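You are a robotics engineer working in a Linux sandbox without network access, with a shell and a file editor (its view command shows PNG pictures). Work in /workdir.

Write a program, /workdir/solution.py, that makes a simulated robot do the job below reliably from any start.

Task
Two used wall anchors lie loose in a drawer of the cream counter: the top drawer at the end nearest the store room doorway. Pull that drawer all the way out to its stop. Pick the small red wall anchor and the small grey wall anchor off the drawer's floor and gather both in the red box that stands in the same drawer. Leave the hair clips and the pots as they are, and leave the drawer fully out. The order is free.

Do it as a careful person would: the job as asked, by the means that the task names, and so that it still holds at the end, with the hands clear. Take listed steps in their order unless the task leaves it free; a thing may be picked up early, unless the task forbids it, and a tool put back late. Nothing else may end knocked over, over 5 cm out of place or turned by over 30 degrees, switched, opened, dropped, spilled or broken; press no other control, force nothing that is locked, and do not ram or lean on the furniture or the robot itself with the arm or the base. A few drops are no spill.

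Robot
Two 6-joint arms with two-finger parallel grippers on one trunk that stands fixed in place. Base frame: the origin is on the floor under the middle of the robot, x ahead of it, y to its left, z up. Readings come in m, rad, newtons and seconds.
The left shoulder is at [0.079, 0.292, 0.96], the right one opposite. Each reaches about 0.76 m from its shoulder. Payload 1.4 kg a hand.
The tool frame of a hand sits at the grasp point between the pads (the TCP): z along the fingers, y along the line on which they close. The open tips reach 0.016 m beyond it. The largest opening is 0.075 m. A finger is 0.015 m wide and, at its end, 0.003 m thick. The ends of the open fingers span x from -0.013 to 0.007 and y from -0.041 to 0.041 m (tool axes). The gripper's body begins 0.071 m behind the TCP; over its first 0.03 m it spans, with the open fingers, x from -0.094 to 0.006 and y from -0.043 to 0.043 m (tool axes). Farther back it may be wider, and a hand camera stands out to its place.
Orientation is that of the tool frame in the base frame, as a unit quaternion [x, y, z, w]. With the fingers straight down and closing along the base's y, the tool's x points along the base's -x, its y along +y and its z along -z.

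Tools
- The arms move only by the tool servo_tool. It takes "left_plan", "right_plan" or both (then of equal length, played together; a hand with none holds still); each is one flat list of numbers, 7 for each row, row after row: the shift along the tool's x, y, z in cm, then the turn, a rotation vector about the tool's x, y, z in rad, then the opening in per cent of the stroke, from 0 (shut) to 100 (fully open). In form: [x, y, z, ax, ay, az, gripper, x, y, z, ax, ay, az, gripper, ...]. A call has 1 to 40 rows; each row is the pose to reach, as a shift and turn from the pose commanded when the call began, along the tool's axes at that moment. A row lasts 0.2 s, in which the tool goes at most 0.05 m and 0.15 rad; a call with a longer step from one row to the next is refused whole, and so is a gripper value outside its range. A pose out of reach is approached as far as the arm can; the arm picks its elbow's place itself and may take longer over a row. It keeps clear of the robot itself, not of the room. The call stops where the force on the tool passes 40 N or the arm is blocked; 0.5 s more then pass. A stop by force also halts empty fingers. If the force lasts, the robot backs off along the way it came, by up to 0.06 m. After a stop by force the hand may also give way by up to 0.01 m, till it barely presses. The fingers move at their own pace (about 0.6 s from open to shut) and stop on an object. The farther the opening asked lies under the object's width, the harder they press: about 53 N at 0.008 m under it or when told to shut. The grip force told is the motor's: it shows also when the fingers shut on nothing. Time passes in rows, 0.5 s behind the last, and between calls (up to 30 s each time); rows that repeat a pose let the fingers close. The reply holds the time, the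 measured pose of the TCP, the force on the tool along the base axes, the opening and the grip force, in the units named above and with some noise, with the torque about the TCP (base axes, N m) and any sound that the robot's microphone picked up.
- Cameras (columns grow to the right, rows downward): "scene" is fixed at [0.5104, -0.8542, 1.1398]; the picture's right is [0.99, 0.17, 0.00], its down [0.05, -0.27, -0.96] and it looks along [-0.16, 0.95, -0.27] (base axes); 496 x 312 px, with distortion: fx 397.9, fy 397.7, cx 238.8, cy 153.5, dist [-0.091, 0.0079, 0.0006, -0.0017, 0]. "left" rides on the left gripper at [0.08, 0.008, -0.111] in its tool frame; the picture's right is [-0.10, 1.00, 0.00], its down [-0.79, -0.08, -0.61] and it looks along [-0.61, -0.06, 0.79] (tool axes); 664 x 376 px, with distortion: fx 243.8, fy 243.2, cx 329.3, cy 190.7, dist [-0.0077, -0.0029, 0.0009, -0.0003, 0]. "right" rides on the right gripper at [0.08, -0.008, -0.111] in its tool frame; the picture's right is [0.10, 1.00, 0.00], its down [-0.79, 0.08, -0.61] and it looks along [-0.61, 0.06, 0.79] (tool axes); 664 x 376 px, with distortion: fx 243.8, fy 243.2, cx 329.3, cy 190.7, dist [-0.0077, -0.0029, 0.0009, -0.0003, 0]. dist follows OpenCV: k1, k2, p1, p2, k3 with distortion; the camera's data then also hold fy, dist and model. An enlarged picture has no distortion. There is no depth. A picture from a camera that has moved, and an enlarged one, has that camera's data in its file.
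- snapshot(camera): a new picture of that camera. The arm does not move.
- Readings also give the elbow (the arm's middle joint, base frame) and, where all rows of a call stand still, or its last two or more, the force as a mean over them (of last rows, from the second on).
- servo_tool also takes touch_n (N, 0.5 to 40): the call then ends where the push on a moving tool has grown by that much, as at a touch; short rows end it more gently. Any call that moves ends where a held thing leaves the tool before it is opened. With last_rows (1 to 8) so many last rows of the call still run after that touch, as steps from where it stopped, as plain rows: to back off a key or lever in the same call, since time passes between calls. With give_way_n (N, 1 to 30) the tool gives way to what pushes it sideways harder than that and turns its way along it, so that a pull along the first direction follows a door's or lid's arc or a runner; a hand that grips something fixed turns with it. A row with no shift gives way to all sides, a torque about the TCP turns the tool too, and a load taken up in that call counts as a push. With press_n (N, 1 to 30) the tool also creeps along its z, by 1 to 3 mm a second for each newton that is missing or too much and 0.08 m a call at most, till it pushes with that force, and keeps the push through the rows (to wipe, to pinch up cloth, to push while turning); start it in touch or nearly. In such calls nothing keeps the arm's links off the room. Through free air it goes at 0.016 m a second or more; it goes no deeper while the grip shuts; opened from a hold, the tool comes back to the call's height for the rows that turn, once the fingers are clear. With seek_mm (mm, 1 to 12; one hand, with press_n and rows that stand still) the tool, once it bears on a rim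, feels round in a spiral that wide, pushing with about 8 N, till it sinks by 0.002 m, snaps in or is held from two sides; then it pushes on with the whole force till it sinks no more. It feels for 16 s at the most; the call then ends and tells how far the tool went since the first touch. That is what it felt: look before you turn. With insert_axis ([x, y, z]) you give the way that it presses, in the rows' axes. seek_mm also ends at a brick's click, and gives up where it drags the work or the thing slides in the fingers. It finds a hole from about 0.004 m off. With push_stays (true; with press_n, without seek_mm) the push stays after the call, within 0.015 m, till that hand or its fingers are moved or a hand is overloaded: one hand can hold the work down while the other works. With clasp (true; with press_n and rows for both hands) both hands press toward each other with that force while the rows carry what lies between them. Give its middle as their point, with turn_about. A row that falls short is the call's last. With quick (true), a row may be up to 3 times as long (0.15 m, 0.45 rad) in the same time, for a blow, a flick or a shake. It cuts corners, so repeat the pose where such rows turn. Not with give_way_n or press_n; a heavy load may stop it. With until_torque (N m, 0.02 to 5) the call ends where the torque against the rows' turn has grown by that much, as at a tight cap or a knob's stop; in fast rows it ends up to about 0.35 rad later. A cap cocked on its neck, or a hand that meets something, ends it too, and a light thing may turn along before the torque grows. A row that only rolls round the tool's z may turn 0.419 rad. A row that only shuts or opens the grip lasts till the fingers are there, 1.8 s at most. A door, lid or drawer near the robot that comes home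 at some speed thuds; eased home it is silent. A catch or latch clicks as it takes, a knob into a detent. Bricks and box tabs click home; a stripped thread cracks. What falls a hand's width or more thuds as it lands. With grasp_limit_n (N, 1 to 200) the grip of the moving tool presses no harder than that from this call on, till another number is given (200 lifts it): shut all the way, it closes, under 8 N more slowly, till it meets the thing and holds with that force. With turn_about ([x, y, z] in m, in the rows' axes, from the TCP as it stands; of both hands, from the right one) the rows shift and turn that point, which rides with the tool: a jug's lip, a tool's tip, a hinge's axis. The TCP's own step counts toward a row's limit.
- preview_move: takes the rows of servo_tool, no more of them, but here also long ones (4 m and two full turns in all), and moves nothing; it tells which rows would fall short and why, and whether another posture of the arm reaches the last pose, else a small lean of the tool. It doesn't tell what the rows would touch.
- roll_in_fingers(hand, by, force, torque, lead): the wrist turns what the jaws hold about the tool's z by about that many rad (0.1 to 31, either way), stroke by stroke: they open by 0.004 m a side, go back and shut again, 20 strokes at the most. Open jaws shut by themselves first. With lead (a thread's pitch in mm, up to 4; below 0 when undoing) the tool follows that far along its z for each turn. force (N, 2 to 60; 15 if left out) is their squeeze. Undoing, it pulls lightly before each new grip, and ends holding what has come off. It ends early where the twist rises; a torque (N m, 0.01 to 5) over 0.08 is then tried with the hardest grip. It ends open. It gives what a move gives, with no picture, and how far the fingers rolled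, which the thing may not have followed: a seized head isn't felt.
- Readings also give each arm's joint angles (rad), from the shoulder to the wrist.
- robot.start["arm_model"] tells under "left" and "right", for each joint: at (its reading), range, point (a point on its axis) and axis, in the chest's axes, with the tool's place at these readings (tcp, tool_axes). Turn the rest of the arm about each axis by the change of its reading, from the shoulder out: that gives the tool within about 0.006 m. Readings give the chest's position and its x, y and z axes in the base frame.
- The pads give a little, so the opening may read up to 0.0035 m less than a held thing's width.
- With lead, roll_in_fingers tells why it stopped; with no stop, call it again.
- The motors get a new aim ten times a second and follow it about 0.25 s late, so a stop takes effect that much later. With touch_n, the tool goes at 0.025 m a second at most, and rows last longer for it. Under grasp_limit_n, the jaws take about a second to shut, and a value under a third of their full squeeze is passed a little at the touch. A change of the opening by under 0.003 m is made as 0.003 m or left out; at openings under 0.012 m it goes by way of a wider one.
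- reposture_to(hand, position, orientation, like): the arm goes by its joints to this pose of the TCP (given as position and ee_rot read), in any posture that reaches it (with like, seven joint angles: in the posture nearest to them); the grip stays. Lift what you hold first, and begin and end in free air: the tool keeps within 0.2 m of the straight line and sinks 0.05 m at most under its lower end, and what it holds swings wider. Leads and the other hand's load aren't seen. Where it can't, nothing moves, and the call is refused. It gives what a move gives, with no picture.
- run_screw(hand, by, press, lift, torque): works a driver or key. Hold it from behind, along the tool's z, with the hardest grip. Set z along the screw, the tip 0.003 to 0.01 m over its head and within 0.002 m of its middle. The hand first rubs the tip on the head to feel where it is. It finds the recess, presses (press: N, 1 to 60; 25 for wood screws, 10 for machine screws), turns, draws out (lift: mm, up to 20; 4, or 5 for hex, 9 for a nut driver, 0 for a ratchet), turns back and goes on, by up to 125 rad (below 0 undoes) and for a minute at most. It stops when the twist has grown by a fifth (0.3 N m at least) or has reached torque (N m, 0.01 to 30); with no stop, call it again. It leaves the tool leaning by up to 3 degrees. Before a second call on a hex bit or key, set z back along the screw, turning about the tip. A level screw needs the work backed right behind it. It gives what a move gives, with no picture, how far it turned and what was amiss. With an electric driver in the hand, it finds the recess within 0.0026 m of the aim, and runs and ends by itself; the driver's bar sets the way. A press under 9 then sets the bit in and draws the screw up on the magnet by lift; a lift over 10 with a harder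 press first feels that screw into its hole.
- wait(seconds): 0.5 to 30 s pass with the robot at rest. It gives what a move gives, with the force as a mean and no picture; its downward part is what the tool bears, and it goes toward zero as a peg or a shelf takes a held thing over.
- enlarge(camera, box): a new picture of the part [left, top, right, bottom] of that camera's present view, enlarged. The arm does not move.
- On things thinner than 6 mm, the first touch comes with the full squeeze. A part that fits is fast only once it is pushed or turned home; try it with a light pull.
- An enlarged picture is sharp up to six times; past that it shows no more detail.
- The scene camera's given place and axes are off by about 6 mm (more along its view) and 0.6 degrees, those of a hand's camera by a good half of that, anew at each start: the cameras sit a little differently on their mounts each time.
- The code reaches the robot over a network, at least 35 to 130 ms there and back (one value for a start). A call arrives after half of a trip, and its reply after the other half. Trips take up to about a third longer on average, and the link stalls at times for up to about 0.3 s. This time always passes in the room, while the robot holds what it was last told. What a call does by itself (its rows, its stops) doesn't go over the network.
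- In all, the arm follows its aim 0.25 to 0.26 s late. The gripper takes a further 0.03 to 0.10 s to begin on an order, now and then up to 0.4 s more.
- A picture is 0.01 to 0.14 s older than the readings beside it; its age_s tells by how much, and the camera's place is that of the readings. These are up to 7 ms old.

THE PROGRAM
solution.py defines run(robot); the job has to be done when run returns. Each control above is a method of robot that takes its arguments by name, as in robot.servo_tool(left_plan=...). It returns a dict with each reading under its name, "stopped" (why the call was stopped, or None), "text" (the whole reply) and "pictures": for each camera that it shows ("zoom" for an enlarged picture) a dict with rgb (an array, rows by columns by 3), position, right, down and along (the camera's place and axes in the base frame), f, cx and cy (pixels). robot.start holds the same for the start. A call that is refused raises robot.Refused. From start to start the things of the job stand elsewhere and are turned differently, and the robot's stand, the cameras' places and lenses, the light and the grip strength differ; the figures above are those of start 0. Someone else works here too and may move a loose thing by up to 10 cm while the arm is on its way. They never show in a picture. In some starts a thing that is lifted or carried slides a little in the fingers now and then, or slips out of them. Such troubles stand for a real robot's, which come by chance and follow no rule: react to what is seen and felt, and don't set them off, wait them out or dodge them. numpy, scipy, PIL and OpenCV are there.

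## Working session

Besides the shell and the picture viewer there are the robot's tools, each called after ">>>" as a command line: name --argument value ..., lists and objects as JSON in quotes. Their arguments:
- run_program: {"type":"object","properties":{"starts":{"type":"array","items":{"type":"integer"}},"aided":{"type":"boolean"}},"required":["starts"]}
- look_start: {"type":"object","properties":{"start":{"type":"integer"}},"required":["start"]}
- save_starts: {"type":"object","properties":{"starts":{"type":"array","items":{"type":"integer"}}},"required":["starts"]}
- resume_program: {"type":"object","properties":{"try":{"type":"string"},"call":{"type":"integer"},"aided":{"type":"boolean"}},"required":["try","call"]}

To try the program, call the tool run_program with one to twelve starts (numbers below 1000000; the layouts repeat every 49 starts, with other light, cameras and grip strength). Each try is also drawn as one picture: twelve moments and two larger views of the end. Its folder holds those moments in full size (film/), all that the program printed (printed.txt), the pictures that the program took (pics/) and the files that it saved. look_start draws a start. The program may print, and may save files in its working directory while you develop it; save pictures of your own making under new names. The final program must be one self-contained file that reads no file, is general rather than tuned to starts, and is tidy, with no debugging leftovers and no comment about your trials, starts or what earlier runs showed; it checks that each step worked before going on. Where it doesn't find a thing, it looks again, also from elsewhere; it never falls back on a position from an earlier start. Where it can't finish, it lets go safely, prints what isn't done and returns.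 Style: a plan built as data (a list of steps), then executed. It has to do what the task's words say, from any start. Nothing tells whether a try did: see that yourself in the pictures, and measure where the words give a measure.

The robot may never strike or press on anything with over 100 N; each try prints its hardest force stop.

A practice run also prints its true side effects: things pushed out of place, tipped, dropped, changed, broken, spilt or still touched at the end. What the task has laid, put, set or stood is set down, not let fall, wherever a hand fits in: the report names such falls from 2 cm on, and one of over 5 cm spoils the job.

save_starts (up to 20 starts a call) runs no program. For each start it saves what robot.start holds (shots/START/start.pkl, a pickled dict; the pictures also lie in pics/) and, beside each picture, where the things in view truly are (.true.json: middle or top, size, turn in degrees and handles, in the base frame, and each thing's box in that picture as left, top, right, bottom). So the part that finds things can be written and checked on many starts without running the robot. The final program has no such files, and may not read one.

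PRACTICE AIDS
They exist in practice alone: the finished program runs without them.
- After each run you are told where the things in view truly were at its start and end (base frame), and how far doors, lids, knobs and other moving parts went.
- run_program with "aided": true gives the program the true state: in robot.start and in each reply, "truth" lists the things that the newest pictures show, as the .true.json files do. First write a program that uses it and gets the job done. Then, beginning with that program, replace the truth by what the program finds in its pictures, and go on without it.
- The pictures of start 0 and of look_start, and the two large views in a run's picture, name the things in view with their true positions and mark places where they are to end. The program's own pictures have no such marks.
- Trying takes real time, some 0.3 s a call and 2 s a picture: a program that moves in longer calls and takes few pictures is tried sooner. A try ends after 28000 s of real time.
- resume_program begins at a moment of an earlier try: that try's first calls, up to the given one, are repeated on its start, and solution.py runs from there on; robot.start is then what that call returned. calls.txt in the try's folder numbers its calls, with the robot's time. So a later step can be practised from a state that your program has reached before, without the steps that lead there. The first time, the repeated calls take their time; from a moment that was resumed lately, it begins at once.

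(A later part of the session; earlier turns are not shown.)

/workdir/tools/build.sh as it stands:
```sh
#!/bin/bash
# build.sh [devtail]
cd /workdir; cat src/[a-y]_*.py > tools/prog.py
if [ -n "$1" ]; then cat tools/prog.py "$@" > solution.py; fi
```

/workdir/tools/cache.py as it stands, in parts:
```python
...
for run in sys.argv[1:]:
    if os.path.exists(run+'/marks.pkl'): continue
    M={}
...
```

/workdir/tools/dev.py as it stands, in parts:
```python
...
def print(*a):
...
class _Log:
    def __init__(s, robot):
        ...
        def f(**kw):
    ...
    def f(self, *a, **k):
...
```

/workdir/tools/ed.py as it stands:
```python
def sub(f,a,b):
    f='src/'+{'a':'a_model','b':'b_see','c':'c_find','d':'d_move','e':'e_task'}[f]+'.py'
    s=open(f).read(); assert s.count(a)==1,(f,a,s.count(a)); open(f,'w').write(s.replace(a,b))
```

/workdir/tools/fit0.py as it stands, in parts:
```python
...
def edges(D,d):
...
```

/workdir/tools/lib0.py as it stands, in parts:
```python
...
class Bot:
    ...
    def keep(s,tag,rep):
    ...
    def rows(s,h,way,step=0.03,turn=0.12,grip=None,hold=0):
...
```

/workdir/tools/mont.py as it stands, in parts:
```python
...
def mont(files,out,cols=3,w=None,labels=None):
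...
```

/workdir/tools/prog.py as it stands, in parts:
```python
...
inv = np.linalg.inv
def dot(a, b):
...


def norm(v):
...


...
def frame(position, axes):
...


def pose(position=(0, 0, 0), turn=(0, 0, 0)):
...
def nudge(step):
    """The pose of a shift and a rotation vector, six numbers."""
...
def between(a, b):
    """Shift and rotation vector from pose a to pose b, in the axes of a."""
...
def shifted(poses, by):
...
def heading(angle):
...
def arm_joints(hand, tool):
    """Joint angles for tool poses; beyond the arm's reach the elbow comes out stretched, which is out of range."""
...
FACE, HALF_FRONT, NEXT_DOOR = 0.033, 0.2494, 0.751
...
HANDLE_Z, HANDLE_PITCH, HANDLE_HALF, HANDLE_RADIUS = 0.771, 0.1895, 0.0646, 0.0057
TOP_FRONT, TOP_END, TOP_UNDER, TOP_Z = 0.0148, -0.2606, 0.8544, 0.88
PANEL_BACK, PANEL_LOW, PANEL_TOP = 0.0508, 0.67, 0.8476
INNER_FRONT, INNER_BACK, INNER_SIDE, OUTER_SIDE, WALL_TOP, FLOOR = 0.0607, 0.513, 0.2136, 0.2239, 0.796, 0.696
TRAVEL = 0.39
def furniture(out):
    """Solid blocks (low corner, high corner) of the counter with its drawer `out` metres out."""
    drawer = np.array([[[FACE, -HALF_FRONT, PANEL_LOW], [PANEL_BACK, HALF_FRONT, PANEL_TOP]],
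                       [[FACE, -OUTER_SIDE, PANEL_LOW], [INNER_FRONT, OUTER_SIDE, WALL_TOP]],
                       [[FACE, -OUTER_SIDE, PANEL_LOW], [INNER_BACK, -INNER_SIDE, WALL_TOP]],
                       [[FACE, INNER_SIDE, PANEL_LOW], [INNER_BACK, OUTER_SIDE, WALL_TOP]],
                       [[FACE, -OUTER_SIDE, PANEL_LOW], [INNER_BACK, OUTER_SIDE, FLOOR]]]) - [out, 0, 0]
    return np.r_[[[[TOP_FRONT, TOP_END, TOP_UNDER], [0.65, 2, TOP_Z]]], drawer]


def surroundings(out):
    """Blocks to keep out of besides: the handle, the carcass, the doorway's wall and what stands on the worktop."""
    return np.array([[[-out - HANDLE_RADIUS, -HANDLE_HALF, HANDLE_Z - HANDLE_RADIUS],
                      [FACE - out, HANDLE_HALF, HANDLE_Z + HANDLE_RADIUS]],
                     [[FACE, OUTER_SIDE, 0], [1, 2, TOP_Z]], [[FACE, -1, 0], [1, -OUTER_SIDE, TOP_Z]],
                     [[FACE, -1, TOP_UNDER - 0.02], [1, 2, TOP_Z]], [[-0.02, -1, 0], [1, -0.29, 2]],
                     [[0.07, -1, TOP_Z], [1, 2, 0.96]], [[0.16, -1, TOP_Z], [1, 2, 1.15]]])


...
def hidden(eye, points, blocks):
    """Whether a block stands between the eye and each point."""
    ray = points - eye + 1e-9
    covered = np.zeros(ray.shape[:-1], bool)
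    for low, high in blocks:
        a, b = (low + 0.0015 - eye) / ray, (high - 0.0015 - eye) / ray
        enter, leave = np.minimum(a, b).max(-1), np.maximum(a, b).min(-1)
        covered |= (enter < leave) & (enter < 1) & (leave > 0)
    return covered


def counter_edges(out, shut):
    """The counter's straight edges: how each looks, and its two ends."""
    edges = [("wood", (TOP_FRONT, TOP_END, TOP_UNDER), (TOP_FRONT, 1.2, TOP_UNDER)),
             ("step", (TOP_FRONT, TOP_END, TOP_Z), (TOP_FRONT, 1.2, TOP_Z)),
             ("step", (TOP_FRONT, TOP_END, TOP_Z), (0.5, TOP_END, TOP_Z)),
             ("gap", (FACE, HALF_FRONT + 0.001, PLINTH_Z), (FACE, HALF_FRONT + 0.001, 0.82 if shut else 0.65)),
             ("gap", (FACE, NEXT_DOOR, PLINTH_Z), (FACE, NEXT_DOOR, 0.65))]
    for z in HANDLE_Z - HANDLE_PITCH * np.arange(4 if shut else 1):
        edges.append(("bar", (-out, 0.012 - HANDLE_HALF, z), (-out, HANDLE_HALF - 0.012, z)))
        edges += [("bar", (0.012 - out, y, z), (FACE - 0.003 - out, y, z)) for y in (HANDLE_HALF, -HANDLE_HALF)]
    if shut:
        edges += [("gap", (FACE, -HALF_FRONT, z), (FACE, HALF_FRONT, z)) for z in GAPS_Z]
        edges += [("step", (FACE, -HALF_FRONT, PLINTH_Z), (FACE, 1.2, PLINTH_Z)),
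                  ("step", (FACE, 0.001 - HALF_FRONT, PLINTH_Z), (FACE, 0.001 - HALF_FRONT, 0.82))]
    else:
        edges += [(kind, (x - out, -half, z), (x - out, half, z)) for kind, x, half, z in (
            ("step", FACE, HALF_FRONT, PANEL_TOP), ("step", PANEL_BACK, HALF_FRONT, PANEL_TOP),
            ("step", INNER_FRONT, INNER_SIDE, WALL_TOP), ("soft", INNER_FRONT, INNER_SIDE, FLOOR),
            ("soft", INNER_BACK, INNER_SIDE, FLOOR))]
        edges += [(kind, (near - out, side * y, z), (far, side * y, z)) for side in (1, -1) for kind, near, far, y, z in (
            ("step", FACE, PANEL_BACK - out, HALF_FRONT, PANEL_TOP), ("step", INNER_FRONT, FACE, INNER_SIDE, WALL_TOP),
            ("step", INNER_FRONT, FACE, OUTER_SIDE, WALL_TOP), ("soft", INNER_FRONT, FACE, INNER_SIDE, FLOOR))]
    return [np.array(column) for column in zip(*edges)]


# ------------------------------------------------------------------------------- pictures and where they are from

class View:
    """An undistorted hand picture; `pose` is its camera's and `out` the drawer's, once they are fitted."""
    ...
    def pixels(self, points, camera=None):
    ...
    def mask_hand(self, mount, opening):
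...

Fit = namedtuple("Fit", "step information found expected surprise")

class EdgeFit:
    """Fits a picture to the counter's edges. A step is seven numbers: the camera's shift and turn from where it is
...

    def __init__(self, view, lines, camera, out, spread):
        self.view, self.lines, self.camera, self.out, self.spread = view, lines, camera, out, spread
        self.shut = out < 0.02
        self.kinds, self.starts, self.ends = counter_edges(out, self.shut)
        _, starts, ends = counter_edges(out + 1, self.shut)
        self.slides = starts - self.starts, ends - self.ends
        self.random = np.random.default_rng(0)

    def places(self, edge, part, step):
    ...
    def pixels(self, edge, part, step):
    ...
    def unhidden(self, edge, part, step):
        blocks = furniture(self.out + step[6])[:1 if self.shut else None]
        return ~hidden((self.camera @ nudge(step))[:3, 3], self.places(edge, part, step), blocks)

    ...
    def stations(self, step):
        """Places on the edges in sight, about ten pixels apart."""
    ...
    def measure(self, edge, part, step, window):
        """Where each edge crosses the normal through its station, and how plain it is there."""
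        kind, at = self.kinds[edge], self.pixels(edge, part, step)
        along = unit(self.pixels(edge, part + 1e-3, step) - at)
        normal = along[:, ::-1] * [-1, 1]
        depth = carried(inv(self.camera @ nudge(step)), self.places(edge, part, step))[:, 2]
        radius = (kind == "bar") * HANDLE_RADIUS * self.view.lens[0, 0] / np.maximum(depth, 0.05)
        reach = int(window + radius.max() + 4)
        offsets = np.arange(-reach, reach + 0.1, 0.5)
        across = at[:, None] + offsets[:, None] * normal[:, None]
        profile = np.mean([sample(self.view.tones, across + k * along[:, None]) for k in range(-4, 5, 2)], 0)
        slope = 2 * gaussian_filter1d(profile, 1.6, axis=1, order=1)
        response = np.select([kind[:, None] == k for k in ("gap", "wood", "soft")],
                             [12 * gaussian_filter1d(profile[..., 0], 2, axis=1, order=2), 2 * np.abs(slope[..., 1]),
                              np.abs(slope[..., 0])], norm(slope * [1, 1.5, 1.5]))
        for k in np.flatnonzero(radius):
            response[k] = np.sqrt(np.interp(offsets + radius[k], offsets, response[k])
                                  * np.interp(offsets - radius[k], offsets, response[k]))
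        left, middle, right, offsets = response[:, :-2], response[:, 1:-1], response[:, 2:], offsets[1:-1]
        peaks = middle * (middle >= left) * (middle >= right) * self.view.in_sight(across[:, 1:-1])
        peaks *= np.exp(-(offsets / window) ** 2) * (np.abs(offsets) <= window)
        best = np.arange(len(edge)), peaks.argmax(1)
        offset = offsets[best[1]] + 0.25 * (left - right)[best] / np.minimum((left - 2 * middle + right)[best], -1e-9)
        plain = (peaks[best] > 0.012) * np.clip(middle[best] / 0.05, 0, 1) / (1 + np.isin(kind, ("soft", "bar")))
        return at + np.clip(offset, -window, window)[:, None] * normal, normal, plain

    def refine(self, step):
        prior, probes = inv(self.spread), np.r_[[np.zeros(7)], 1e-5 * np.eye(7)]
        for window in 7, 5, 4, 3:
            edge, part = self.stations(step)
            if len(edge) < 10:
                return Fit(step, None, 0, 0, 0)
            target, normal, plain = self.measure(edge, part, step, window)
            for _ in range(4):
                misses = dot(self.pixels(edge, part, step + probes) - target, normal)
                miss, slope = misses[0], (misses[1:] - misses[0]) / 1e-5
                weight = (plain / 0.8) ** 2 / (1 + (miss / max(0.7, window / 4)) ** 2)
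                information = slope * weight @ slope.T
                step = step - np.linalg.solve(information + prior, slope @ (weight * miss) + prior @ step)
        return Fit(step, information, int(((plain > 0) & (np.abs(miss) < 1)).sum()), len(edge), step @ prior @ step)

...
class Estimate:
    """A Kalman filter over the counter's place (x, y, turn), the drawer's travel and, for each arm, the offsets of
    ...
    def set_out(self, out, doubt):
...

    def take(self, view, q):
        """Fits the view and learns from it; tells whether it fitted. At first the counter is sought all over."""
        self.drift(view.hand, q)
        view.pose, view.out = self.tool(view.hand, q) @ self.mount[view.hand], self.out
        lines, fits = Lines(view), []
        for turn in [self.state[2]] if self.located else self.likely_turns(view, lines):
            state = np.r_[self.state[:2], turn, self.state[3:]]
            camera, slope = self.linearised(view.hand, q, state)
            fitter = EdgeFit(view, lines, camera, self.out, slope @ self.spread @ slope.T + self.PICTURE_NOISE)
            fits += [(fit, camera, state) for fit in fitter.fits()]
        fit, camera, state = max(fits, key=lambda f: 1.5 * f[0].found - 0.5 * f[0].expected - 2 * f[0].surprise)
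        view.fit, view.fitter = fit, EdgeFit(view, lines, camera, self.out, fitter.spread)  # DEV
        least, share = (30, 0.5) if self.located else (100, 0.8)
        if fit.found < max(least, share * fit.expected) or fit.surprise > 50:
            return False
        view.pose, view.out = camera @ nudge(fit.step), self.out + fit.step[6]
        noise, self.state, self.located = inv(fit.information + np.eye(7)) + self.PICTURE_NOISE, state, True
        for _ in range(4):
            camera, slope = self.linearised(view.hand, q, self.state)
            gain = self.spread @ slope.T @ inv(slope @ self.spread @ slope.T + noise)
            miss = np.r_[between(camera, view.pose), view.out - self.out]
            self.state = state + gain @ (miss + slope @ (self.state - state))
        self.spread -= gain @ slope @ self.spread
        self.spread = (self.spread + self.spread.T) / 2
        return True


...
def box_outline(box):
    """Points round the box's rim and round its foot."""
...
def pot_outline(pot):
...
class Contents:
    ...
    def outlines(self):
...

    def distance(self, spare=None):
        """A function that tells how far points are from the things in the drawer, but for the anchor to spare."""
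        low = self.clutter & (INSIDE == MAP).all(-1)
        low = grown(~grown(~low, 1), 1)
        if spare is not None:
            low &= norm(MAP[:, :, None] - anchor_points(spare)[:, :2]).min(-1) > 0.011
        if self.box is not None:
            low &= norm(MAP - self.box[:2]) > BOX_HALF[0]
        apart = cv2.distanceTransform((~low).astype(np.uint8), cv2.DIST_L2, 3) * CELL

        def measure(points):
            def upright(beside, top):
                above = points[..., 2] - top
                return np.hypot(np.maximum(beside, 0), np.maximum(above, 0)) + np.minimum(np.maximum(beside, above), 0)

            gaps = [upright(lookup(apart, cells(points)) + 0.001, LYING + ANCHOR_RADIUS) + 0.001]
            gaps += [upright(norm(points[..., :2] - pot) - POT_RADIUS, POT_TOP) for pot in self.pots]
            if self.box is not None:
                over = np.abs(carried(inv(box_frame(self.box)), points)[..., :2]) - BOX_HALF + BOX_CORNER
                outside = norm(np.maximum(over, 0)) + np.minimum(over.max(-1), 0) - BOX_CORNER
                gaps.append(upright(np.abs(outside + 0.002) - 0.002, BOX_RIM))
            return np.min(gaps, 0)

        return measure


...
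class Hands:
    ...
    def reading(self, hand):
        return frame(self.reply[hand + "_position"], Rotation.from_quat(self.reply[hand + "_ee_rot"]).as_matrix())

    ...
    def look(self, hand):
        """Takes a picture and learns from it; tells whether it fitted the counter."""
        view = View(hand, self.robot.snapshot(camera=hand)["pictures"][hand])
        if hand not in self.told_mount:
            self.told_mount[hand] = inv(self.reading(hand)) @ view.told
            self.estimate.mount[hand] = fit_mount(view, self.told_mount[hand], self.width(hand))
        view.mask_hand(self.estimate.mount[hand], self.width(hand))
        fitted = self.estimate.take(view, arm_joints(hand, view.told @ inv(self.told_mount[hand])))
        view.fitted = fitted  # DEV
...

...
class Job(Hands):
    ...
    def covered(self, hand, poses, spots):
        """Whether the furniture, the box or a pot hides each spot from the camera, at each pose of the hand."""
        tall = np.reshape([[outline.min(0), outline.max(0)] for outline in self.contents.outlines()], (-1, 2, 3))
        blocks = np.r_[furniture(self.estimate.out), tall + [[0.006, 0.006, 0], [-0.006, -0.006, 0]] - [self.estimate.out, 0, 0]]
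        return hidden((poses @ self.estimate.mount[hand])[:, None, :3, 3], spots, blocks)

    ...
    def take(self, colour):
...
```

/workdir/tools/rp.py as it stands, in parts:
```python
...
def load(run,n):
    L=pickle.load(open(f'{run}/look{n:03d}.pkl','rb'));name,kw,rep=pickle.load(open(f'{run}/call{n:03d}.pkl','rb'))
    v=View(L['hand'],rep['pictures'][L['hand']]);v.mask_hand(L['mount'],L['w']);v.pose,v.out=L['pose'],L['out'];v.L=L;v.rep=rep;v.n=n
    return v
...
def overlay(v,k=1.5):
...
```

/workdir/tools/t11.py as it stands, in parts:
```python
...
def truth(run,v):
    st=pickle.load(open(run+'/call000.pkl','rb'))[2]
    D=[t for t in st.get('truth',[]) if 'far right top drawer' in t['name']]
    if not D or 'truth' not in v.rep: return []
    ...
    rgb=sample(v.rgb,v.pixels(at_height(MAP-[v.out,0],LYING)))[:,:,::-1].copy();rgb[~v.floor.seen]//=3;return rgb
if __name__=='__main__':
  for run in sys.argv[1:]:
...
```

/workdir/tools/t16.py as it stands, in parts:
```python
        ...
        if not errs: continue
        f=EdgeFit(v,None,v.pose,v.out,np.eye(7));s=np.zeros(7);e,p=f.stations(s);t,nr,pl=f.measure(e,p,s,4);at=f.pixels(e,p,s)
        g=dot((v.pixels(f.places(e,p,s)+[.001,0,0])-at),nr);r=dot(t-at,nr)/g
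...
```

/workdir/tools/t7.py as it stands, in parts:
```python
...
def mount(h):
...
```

View /workdir/view/a.png

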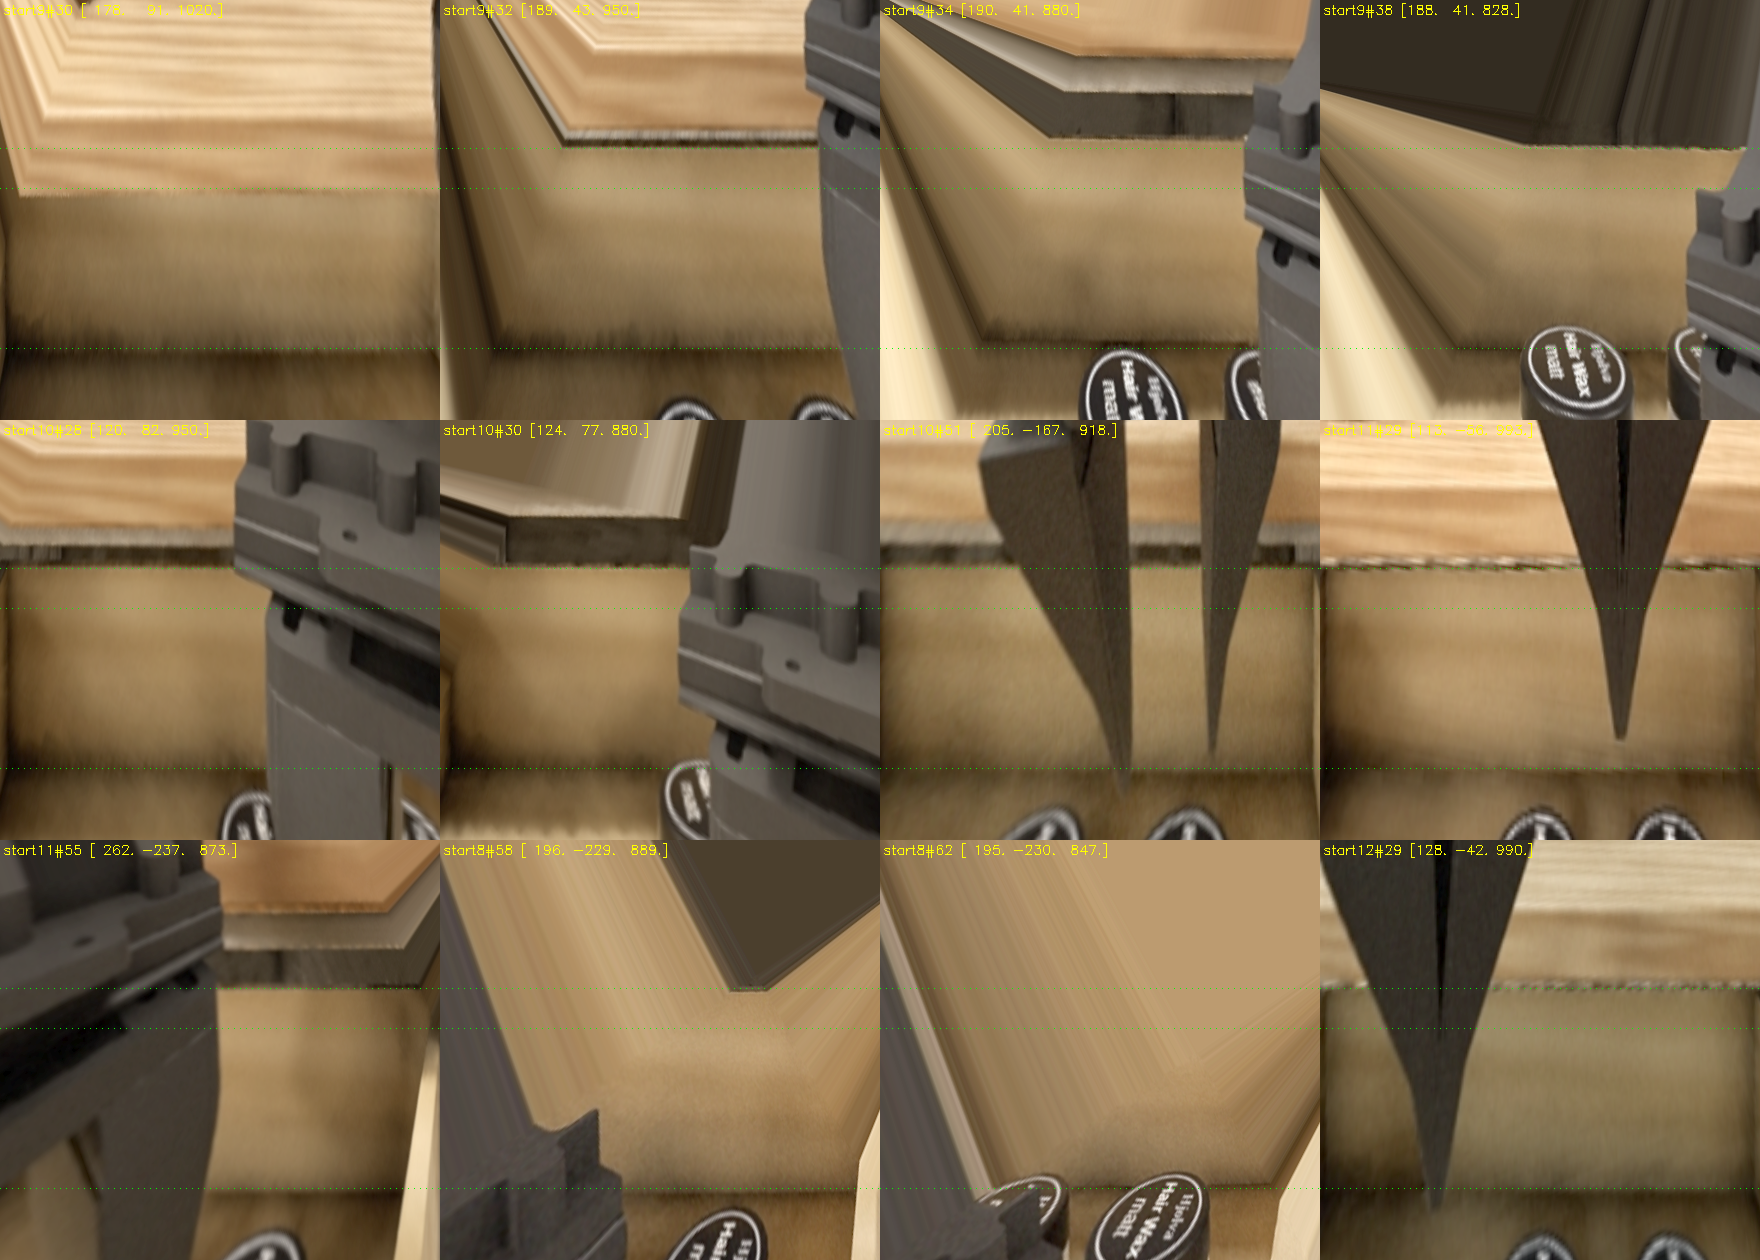

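```bash
cd /workdir && cat > tools/replay.py <<'E'
"""replay the whole estimate on logged runs; prints landmark errors. usage: replay.py tag runs..."""
from t11 import *
def replay(run):
    M=pickle.load(open(run+'/marks.pkl','rb'));E=Estimate();told={};rows=[];last=None;things=[]
    for n in range(len(glob.glob(run+'/call*.pkl'))):
        name,kw,rep=pickle.load(open(f'{run}/call{n:03d}.pkl','rb'))
        if name!='snapshot': last=rep;continue
        if len(rows)>=30: break
        L=pickle.load(open(f'{run}/look{n:03d}.pkl','rb'));h=L['hand'];v=View(h,rep['pictures'][h]);v.rep=rep
        if h not in told:
            told[h]=inv(frame(last[h+'_position'],Rotation.from_quat(last[h+'_ee_rot']).as_matrix()))@v.told;E.mount[h]=L['mount']
        v.mask_hand(L['mount'],L['w'])
        if abs(L['out']-E.out)>0.02: E.set_out(min(L['out']+.002,TRAVEL),.005)
        q=arm_joints(h,v.told@inv(told[h]))
        ok=E.take(v,q,np.reshape(things,(-1,2,3))) if Estimate.take.__code__.co_argcount>3 else E.take(v,q)
        for nm,X,y in truth(run,v):
            if 'spent' in nm: things=[[o.min(0)+[.006,.006,0],o.max(0)-[.006,.006,0]] for o in (box_outline([X[0],X[1],np.radians(y)]),pot_outline(np.array([.405,-.01])),pot_outline(np.array([.405,-.11])))]
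        errs=[]
        for k,px,X in M.get(n,[]):
            eye=v.pose[:3,3]+[v.out,0,0];d=v.pose[:3,:3]@inv(v.lens)@np.r_[px,1];errs.append(((eye+d*(X[2]-eye[2])/d[2])-X)[:2]*1000)
        d=[t['now'] for t in rep.get('truth',[]) if 'far right top drawer' in t['name']]
        rows.append((run,n,h,ok,v.fit.found,v.fit.expected,v.fit.surprise,v.pose[2,3],np.mean(errs,0) if errs else None,(E.out-d[0])*1000 if d else 0,v.pose,v.out))
    return rows
if __name__=='__main__':
    from multiprocessing import Pool
    cv2.setNumThreads(1)
    R=sum(Pool(2).map(replay,sys.argv[2:],1),[]);pickle.dump(R,open(f'/tmp/rep_{sys.argv[1]}.pkl','wb'))
    for nm,sel in ('high',lambda r:r[7]>0.9),('low',lambda r:r[7]<=0.9):
        e=np.array([r[8] for r in R if r[8] is not None and sel(r)]);print(nm,len(e),'mean',e.mean(0),'sd',e.std(0),'p90 %.1f max %.1f'%(np.percentile(norm(e),90),norm(e).max()))
    o=np.array([r[9] for r in R if r[11]>.35]);print('out err mean %.1f sd %.1f'%(o.mean(),o.std()),'unfitted',[(r[0][5:],r[1],r[4],r[5],round(r[6])) for r in R if not r[3]])
    print('worst',[(r[0][5:],r[1],*r[8].round()) for r in R if r[8] is not None and norm(r[8])>6.5].__repr__().replace('np.float64',''))
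E
export OMP_NUM_THREADS=1; time python3 tools/replay.py base runs/010_start{2,3,5,6,7,15} runs/012_start*
```

```text
high 79 mean [-0.1 -1.2] sd [2.2 1.3] p90 3.5 max 11.1
low 75 mean [-1.2 -1.2] sd [2.6 1.9] p90 5.5 max 9.6
out err mean -0.3 sd 0.8 unfitted [('010_start15', 55, 71, 188, 4), ('010_start15', 60, 92, 213, 7), ('012_start7', 38, 24, 41, 0)]
worst [('010_start15', 75, (11.0), (1.0)), ('012_start12', 33, (-6.0), (-4.0)), ('012_start8', 31, (-11.0), (-3.0)), ('012_start8', 33, (-9.0), (-4.0)), ('012_start8', 37, (-7.0), (-4.0))]
real	4m14.703s
user	6m59.481s
sys	0m10.869s
```

```bash
cd /workdir && python3 - <<'E'
import sys;sys.path.insert(0,'tools')
from ed import sub
sub('a','0.0607, 0.513,','0.0607, 0.516,')
sub('a','TOP_FRONT, TOP_END, TOP_UNDER, TOP_Z = 0.0148, -0.2606, 0.8544, 0.88','TOP_FRONT, TOP_END, TOP_UNDER, TOP_Z, RAIL_UNDER = 0.0148, -0.2606, 0.8544, 0.88, 0.8344')
sub('a','''    return np.r_[[[[TOP_FRONT, TOP_END, TOP_UNDER], [0.65, 2, TOP_Z]]], drawer]''','''    return np.r_[[[[TOP_FRONT, TOP_END, TOP_UNDER], [0.65, 2, TOP_Z]],
                  [[PANEL_BACK, -HALF_FRONT, RAIL_UNDER], [0.11, HALF_FRONT, TOP_Z]]], drawer]''')
sub('a','[[FACE, -1, TOP_UNDER - 0.02], [1, 2, TOP_Z]]','[[FACE, -1, RAIL_UNDER], [1, 2, TOP_Z]]')
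sub('a','''            ("soft", INNER_BACK, INNER_SIDE, FLOOR))]
''','''            ("step", INNER_BACK, INNER_SIDE, WALL_TOP + 0.001), ("soft", INNER_BACK, INNER_SIDE, FLOOR))]
        edges.append(("step", (PANEL_BACK, -INNER_SIDE, RAIL_UNDER), (PANEL_BACK, INNER_SIDE, RAIL_UNDER)))
''')
sub('a','''    ray = points - eye + 1e-9
    covered = np.zeros(ray.shape[:-1], bool)
    for low, high in blocks:
        a, b = (low + 0.0015 - eye) / ray, (high - 0.0015 - eye) / ray
        enter, leave = np.minimum(a, b).max(-1), np.maximum(a, b).min(-1)
        covered |= (enter < leave) & (enter < 1) & (leave > 0)
    return covered
''','''    ray = points - eye + 1e-9
    eyes, rays = (np.broadcast_to(v, ray.shape).reshape(-1, 3).T.astype(np.float32, order="C") for v in (eye, ray))
    covered = False
    for low, high in blocks[..., None].astype(np.float32):
        a, b = (low + 0.0015 - eyes) / rays, (high - 0.0015 - eyes) / rays
        enter, leave = np.minimum(a, b).max(0), np.maximum(a, b).min(0)
        covered |= (enter < leave) & (enter < 1) & (leave > 0)
    return covered.reshape(ray.shape[:-1])
''')
sub('b','''Fit = namedtuple("Fit", "step information found expected surprise")''','''Fit = namedtuple("Fit", "step information found expected support surprise")''')
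sub('b','''    def __init__(self, view, lines, camera, out, spread):
        self.view, self.lines, self.camera, self.out, self.spread = view, lines, camera, out, spread
        self.shut = out < 0.02
''','''    def __init__(self, view, lines, camera, out, spread, things):
        self.view, self.lines, self.camera, self.out, self.spread = view, lines, camera, out, spread
        self.shut, self.things = out < 0.02, things - [out, 0, 0]
''')
sub('b','''        blocks = furniture(self.out + step[6])[:1 if self.shut else None]
''','''        blocks = np.r_[furniture(self.out + step[6])[:1 if self.shut else None], self.things]
''')
sub('b','''        plain = (peaks[best] > 0.012) * np.clip(middle[best] / 0.05, 0, 1) / (1 + np.isin(kind, ("soft", "bar")))
''','''        plain = (peaks[best] > 0.012) * np.tanh(middle[best] / 0.06) / (1 + np.isin(kind, ("soft", "bar")))
''')
sub('b','return Fit(step, None, 0, 0, 0)','return Fit(step, None, 0, 0, 0, 0)')
sub('b','''                information = slope''','''                weight /= 1 + np.where(self.kinds[edge] == "soft", 1.2, 0.15) ** 2 * np.bincount(edge, weight)[edge]
                information = slope''')
sub('b','''        return Fit(step, information, int(((plain > 0) & (np.abs(miss) < 1)).sum()), len(edge), step @ prior @ step)''',
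'''        found = (plain > 0) & (np.abs(miss) < np.where(self.kinds[edge] == "soft", 2, 1))
        return Fit(step, information, found.sum(), len(edge), plain @ found, step @ prior @ step)''')
sub('b','''    def take(self, view, q):''','''    def take(self, view, q, things):''')
sub('b','self.spread @ slope.T + self.PICTURE_NOISE)\n            fits','self.spread @ slope.T + self.PICTURE_NOISE, things)\n            fits')
sub('b','1.5 * f[0].found - 0.5 * f[0].expected - 2 * f[0].surprise','2 * f[0].support - 0.5 * f[0].expected - 1.5 * f[0].surprise')
sub('b','view.fit, view.fitter = fit, EdgeFit(view, lines, camera, self.out, fitter.spread)  # DEV','view.fit = fit  # DEV')
sub('d','''arm_joints(hand, view.told @ inv(self.told_mount[hand])))''','''arm_joints(hand, view.told @ inv(self.told_mount[hand])), self.contents.blocks())''')
sub('c','''    def distance(self, spare=None):''','''    def blocks(self):
        """Blocks that stand for the box and the pots where it matters what they hide."""
        inset = np.array([0.006, 0.006, 0])
        return np.reshape([[outline.min(0) + inset, outline.max(0) - inset] for outline in self.outlines()], (-1, 2, 3))

    def distance(self, spare=None):''')
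sub('e','''        tall = np.reshape([[outline.min(0), outline.max(0)] for outline in self.contents.outlines()], (-1, 2, 3))
        blocks = np.r_[furniture(self.estimate.out), tall + [[0.006, 0.006, 0], [-0.006, -0.006, 0]] - [self.estimate.out, 0, 0]]
''','''        blocks = np.r_[furniture(self.estimate.out), self.contents.blocks() - [self.estimate.out, 0, 0]]
''')
E
sed -i 's/EdgeFit(v,None,v.pose,v.out,np.eye(7))/EdgeFit(v,None,v.pose,v.out,np.eye(7),np.zeros((0,2,3)))/' tools/rp.py tools/t16.py
tools/build.sh tools/dev.py; export OMP_NUM_THREADS=1; time python3 tools/replay.py v1 runs/010_start{2,3,5,6,7,15} runs/012_start*
```

```text
high 79 mean [ 0.  -1.1] sd [1.6 1.3] p90 3.1 max 10.6
low 75 mean [-1.7 -1.1] sd [2.3 2.2] p90 6.0 max 8.1
out err mean -0.3 sd 0.7 unfitted [('010_start15', 55, np.int64(93), 215, 17), ('010_start15', 60, np.int64(99), 207, 9), ('012_start7', 38, np.int64(19), 22, 1)]
worst [('010_start5', 71, (-5.0), (5.0)), ('010_start7', 52, (-6.0), (-5.0)), ('010_start15', 36, (-5.0), (-5.0)), ('010_start15', 75, (10.0), (2.0)), ('012_start12', 33, (-5.0), (-6.0)), ('012_start12', 37, (-4.0), (-5.0))]
real	3m32.497s
user	6m13.714s
sys	0m13.698s
```

```bash
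cd /workdir && cat > tools/t18.py <<'E'
from t11 import *
R=pickle.load(open(f'/tmp/rep_{sys.argv[1]}.pkl','rb'));ims=[]
for a in sys.argv[2:]:
    run,n=a.split(':');run='runs/'+run;n=int(n);r=[r for r in R if r[0]==run and r[1]==n][0]
    v=load(run,n);v.pose,v.out=r[10],r[11];im=overlay(v)
    for nm,X,y in truth(run,v):
        P=box_outline([X[0],X[1],np.radians(y)])[:12] if 'spent' in nm else X+np.linspace(-.019,.019,3)[:,None]*heading(np.radians(y))
        for u in v.pixels(P-[v.out,0,0]): cv2.circle(im,tuple(np.round(((u+0.5)*1.5-0.5)).astype(int)),2,(255,255,255),-1)
    ims.append(im)
mont(ims,'view/a.png',2,labels=sys.argv[2:])
E
python3 tools/t18.py v1 012_start12:33 010_start15:36 010_start15:75 010_start15:55 010_start7:52 010_start5:71
```

```text
(no output)
```

View /workdir/view/a.png

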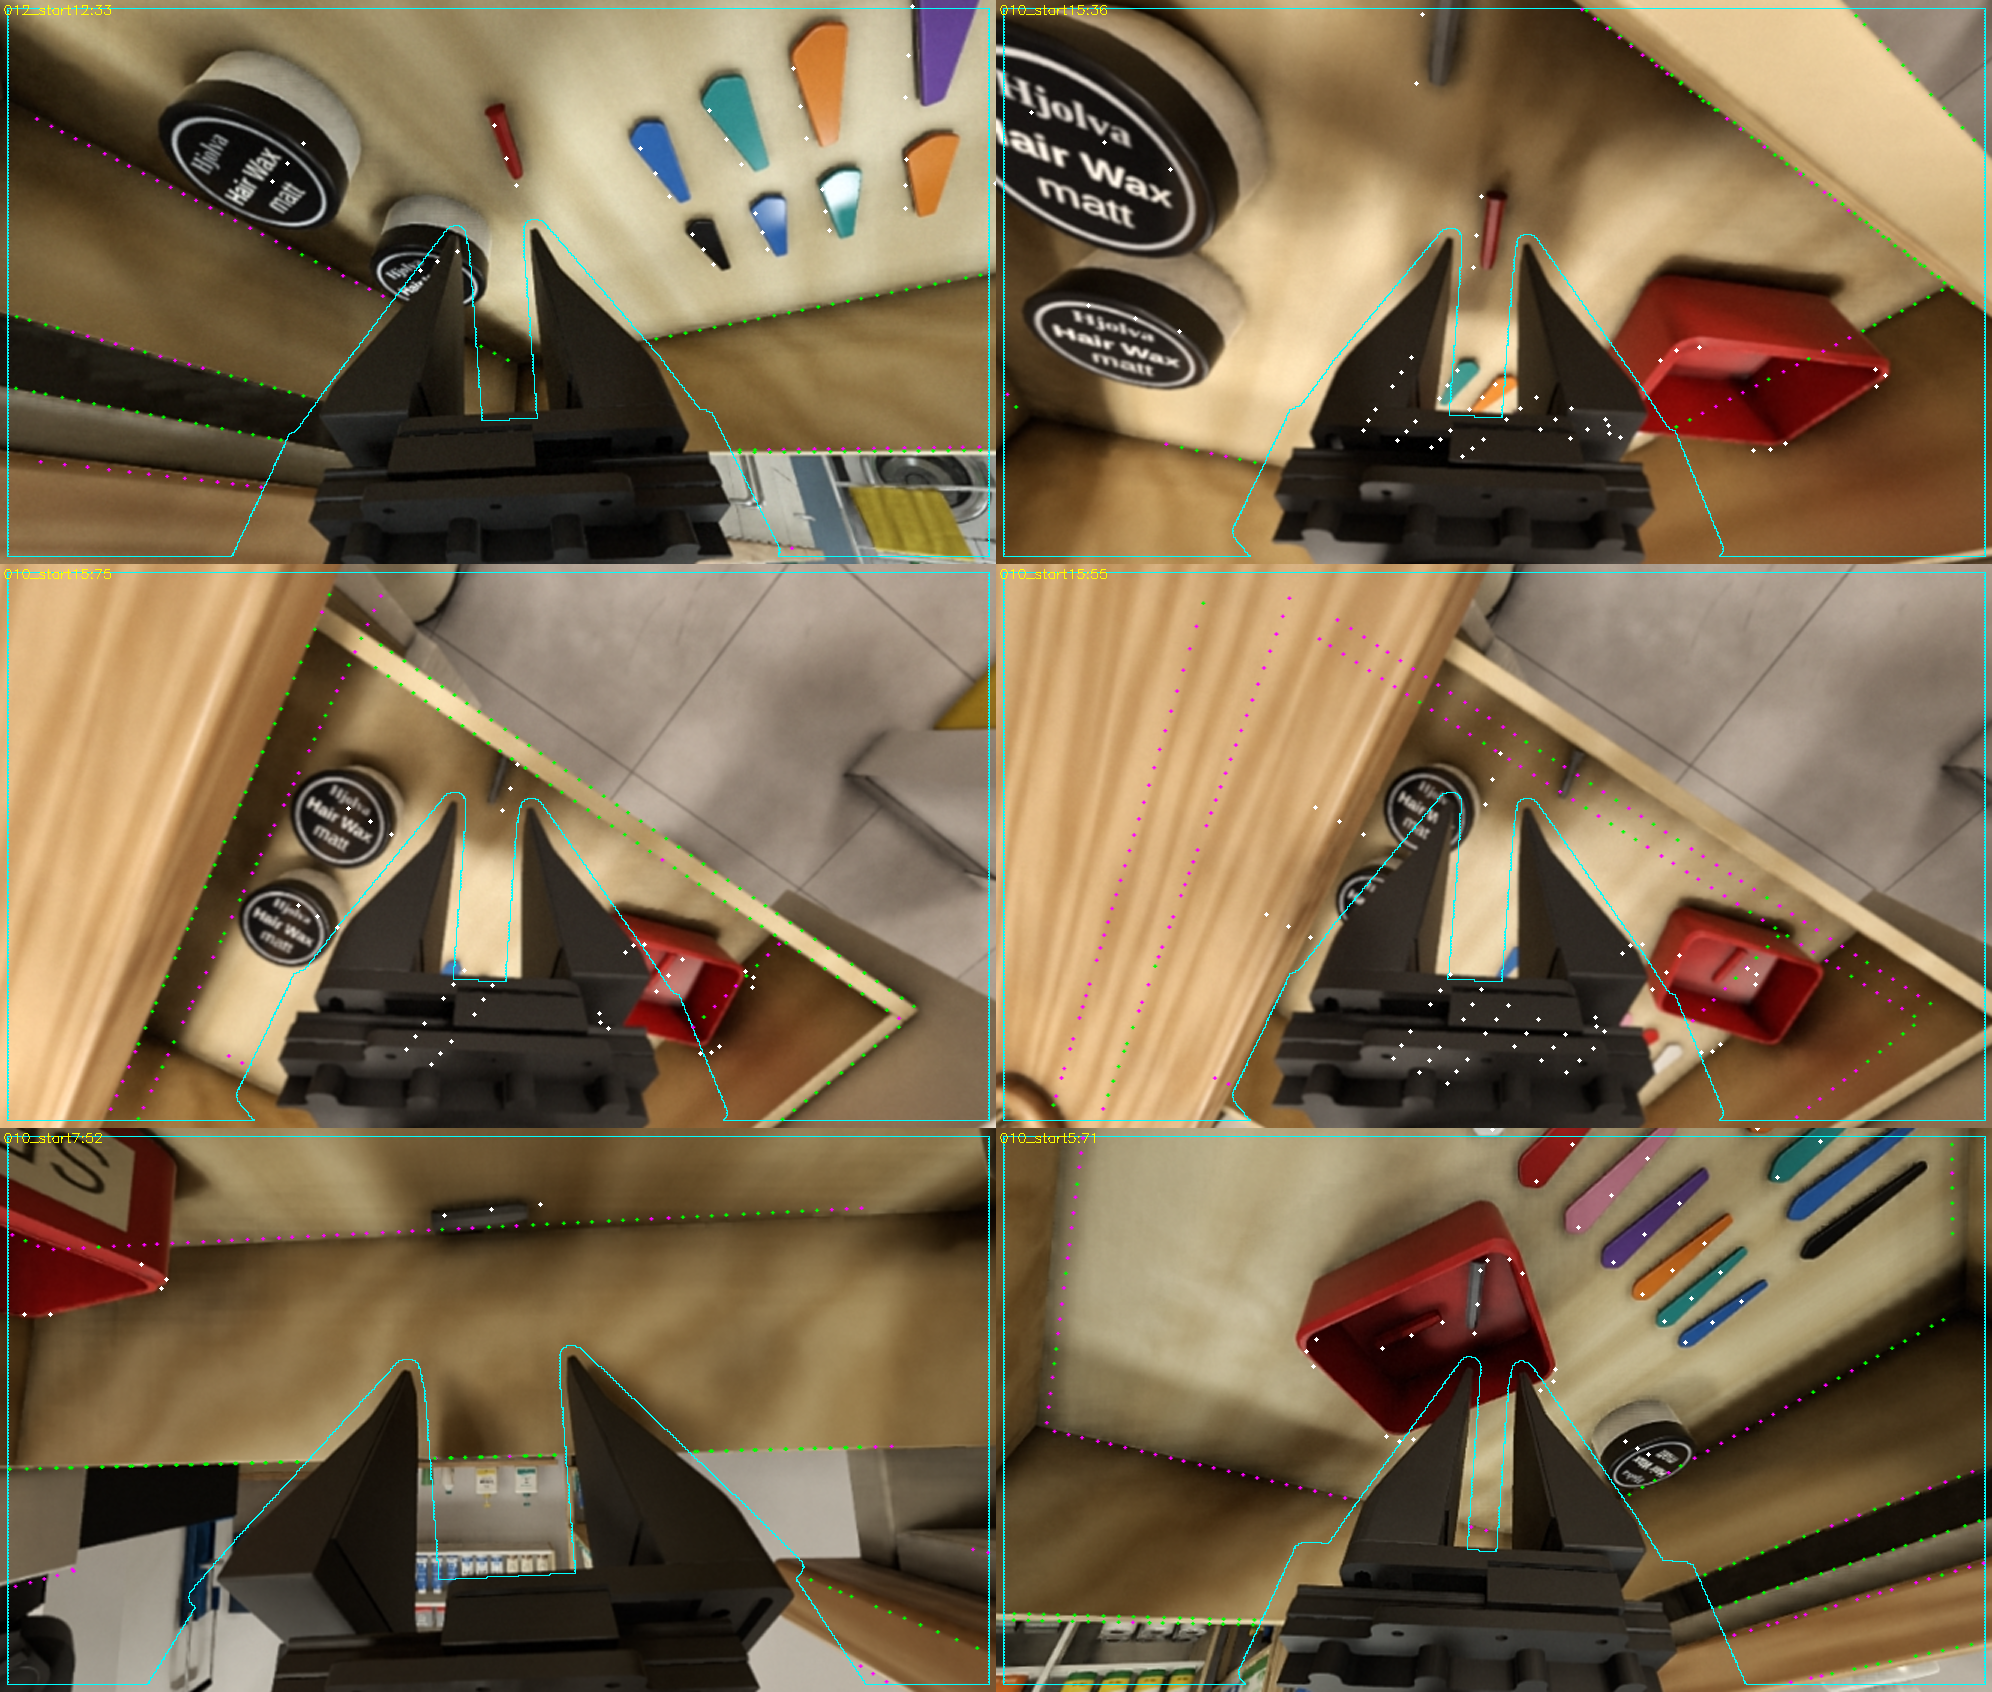

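```bash
cd /workdir && python3 - <<'E'
import sys;sys.path.insert(0,'tools')
from ed import sub
sub('a','''    edges = [("wood", (TOP_FRONT, TOP_END, TOP_UNDER), (TOP_FRONT, 1.2, TOP_UNDER)),
''','''    edges = [("wood" if shut else "step", (TOP_FRONT, TOP_END, TOP_UNDER), (TOP_FRONT, OUTER_SIDE, TOP_UNDER)),
             ("wood", (TOP_FRONT, OUTER_SIDE, TOP_UNDER), (TOP_FRONT, 1.2, TOP_UNDER)),
''')
E
tools/build.sh; cat > tools/bundle.py <<'E'
from t11 import *
R=[r for r in pickle.load(open(f'/tmp/rep_{sys.argv[1]}.pkl','rb')) if r[3] and r[11]>.35 and (r[8] is None or norm(r[8])<9)]
K,S,En=counter_edges(TRAVEL,False);ax=np.abs(En-S).argmax(1);NE=len(K)
D=np.array([[d for d in np.eye(3) if not d[a]] for a in ax])
V=[]
for r in R:
    v=load(r[0],r[1]);M=pickle.load(open(r[0]+'/marks.pkl','rb')).get(r[1],[]);T=truth(r[0],v)
    d=[t['now'] for t in v.rep['truth'] if 'far right top drawer' in t['name']]
    if not d: continue
    th=[[o.min(0),o.max(0)] for nm,X,y in T if 'spent' in nm for o in [box_outline([X[0],X[1],np.radians(y)])]]+[[o.min(0),o.max(0)] for o in(pot_outline(np.array([.405,-.01])),pot_outline(np.array([.405,-.11])))]
    v.tones=v.tones.astype(np.float32);v.rgb=None
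    V.append([v,shifted(r[10],[r[11]-d[0],0,0]),d[0],M,np.array(th),shifted(r[10],[r[11]-d[0],0,0])])
off=np.zeros((NE,2));sig=np.array([.0006 if (k not in('soft',) and not(a==1 and (s[0]>.1 or abs(s[2]-RAIL_UNDER)<1e-4))) else .008 for k,a,s in zip(K,ax,S)])
for it,window in enumerate((7,6,5,4,4,4)):
    H=np.diag(np.repeat(sig,2)**-2.);g=-H@off.ravel();keep=[];cnt=np.zeros(NE);lm=[]
    for W in V:
        v,cam,out,M,th,cam0=W;f=EdgeFit(v,None,cam,out,np.eye(7),th);sh=(off[:,:,None]*D).sum(1);f.starts=f.starts+sh;f.ends=f.ends+sh;s=np.zeros(7)
        e,p=f.stations(s)
        if len(e)<10: keep.append(None);continue
        t,nr,pl=f.measure(e,p,s,window);ms=dot(f.pixels(e,p,s+np.r_[[np.zeros(7)],1e-5*np.eye(7)[:6]])-t,nr);m=ms[0];A=((ms[1:]-m)/1e-5).T
        B=np.zeros((len(e),2*NE));P=f.places(e,p,s)
        for j in 0,1: B[np.arange(len(e)),2*e+j]=(dot(v.pixels(P+1e-5*D[e,j],cam)-t,nr)-m)/1e-5
        w=(pl/.8)**2/(1+(m/max(.7,window/4))**2);w/=1+np.where(K[e]=='soft',1.2,.25)**2*np.bincount(e,w)[e];cnt+=np.bincount(e,w,NE)
        for k,px,X in M:
            u=v.pixels((X-[out,0,0])[None],cam@nudge(np.r_[[np.zeros(6)],1e-5*np.eye(6)]))[:,0]-px;A=np.r_[A,((u[1:]-u[0])/1e-5).T];B=np.r_[B,np.zeros((2,2*NE))];m=np.r_[m,u[0]]
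            sp=0.001*243/norm(X-[out,0,0]-cam[:3,3]);w=np.r_[w,[sp**-2]*2];lm.append(u[0]/sp)
        Pr=np.diag([.006]*3+[.015]*3)**2;Pr=inv(Pr);Haa=A.T*w@A+Pr;Hab=A.T*w@B;ga=-A.T@(w*m)+Pr@between(cam,cam0)
        H+=B.T*w@B-Hab.T@inv(Haa)@Hab;g+=-B.T@(w*m)-Hab.T@inv(Haa)@ga;keep.append((Haa,Hab,ga))
    x=np.linalg.solve(H,g);off+=x.reshape(-1,2)
    for W,k in zip(V,keep):
        if k: W[1]=W[1]@nudge(np.linalg.solve(k[0],k[2]-k[1]@x))
    print('landmark rms mm',np.std(lm))
sd=np.sqrt(np.diag(inv(H))).reshape(-1,2)
for k in range(NE): print(k,K[k],'xyz'[ax[k]],(S[k]+[TRAVEL,0,0])*1000,'off',(off[k,:,None]*D[k]).sum(0)*1000,'sd',sd[k]*1000,round(cnt[k]))
E
time python3 tools/bundle.py v1
```

```text
landmark rms mm 2.1741121538279744
landmark rms mm 1.0676530814361183
landmark rms mm 1.0170582849586918
landmark rms mm 0.984180131326838
landmark rms mm 0.9699829336964658
landmark rms mm 0.9652012593113645
0 step y [ 404.8 -260.6  854.4] off [ 2.8  0.  -2.5] sd [0.2 0.1] 959
1 wood y [404.8 223.9 854.4] off [ 1.7  0.  -1.6] sd [0.4 0.2] 394
2 step y [ 404.8 -260.6  880. ] off [ 1.   0.  -1.5] sd [0.2 0.1] 890
3 step x [ 404.8 -260.6  880. ] off [ 0.   2.  -0.7] sd [0.2 0.2] 300
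4 gap z [423.  250.4 100. ] off [0. 0. 0.] sd [0.6 0.6] 0
5 gap z [423. 751. 100.] off [ 0.6 -0.2  0. ] sd [0.4 0.5] 211
6 bar y [  0.  -52.6 771. ] off [-0.3  0.   0.1] sd [0.4 0.6] 1
7 bar x [ 12.   64.6 771. ] off [ 0.  -0.2 -0.1] sd [0.4 0.6] 3
8 bar x [ 12.  -64.6 771. ] off [ 0.   0.2 -0.2] sd [0.3 0.5] 8
9 step y [  33.  -249.4  847.6] off [ 0.6  0.  -0.3] sd [0.1 0.1] 702
10 step y [  50.8 -249.4  847.6] off [ 0.8  0.  -0.8] sd [0.1 0.1] 852
11 step y [  60.7 -213.6  796. ] off [ 0.5  0.  -0.8] sd [0.1 0.1] 1045
12 soft y [  60.7 -213.6  696. ] off [ 0.4  0.  -0.3] sd [0.2 0.4] 53
13 step y [ 516.  -213.6  797. ] off [-5.4  0.   1.8] sd [0.5 0.2] 709
14 soft y [ 516.  -213.6  696. ] off [-4.3  0.   2.8] sd [0.8 0.6] 83
15 step y [ 440.8 -213.6  834.4] off [ 1.2  0.  -1. ] sd [0.3 0.2] 722
16 step x [ 33.  249.4 847.6] off [ 0.  -0.1  0.4] sd [0.5 0.4] 6
17 step x [ 60.7 213.6 796. ] off [ 0.  -0.6  0.1] sd [0.3 0.2] 615
18 step x [ 60.7 223.9 796. ] off [ 0.   0.8 -2.3] sd [0.3 0.2] 301
19 soft x [ 60.7 213.6 696. ] off [ 0.  -1.1  1.2] sd [0.5 0.5] 49
20 step x [  33.  -249.4  847.6] off [ 0.   0.9 -0.4] sd [0.3 0.2] 47
21 step x [  60.7 -213.6  796. ] off [ 0.   1.2 -0.6] sd [0.1 0.1] 1946
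22 step x [  60.7 -223.9  796. ] off [ 0.   1.4 -0.3] sd [0.1 0.1] 1847
23 soft x [  60.7 -213.6  696. ] off [0.  1.4 0.1] sd [0.2 0.3] 76
real	0m27.024s
user	0m25.484s
sys	0m2.358s
```

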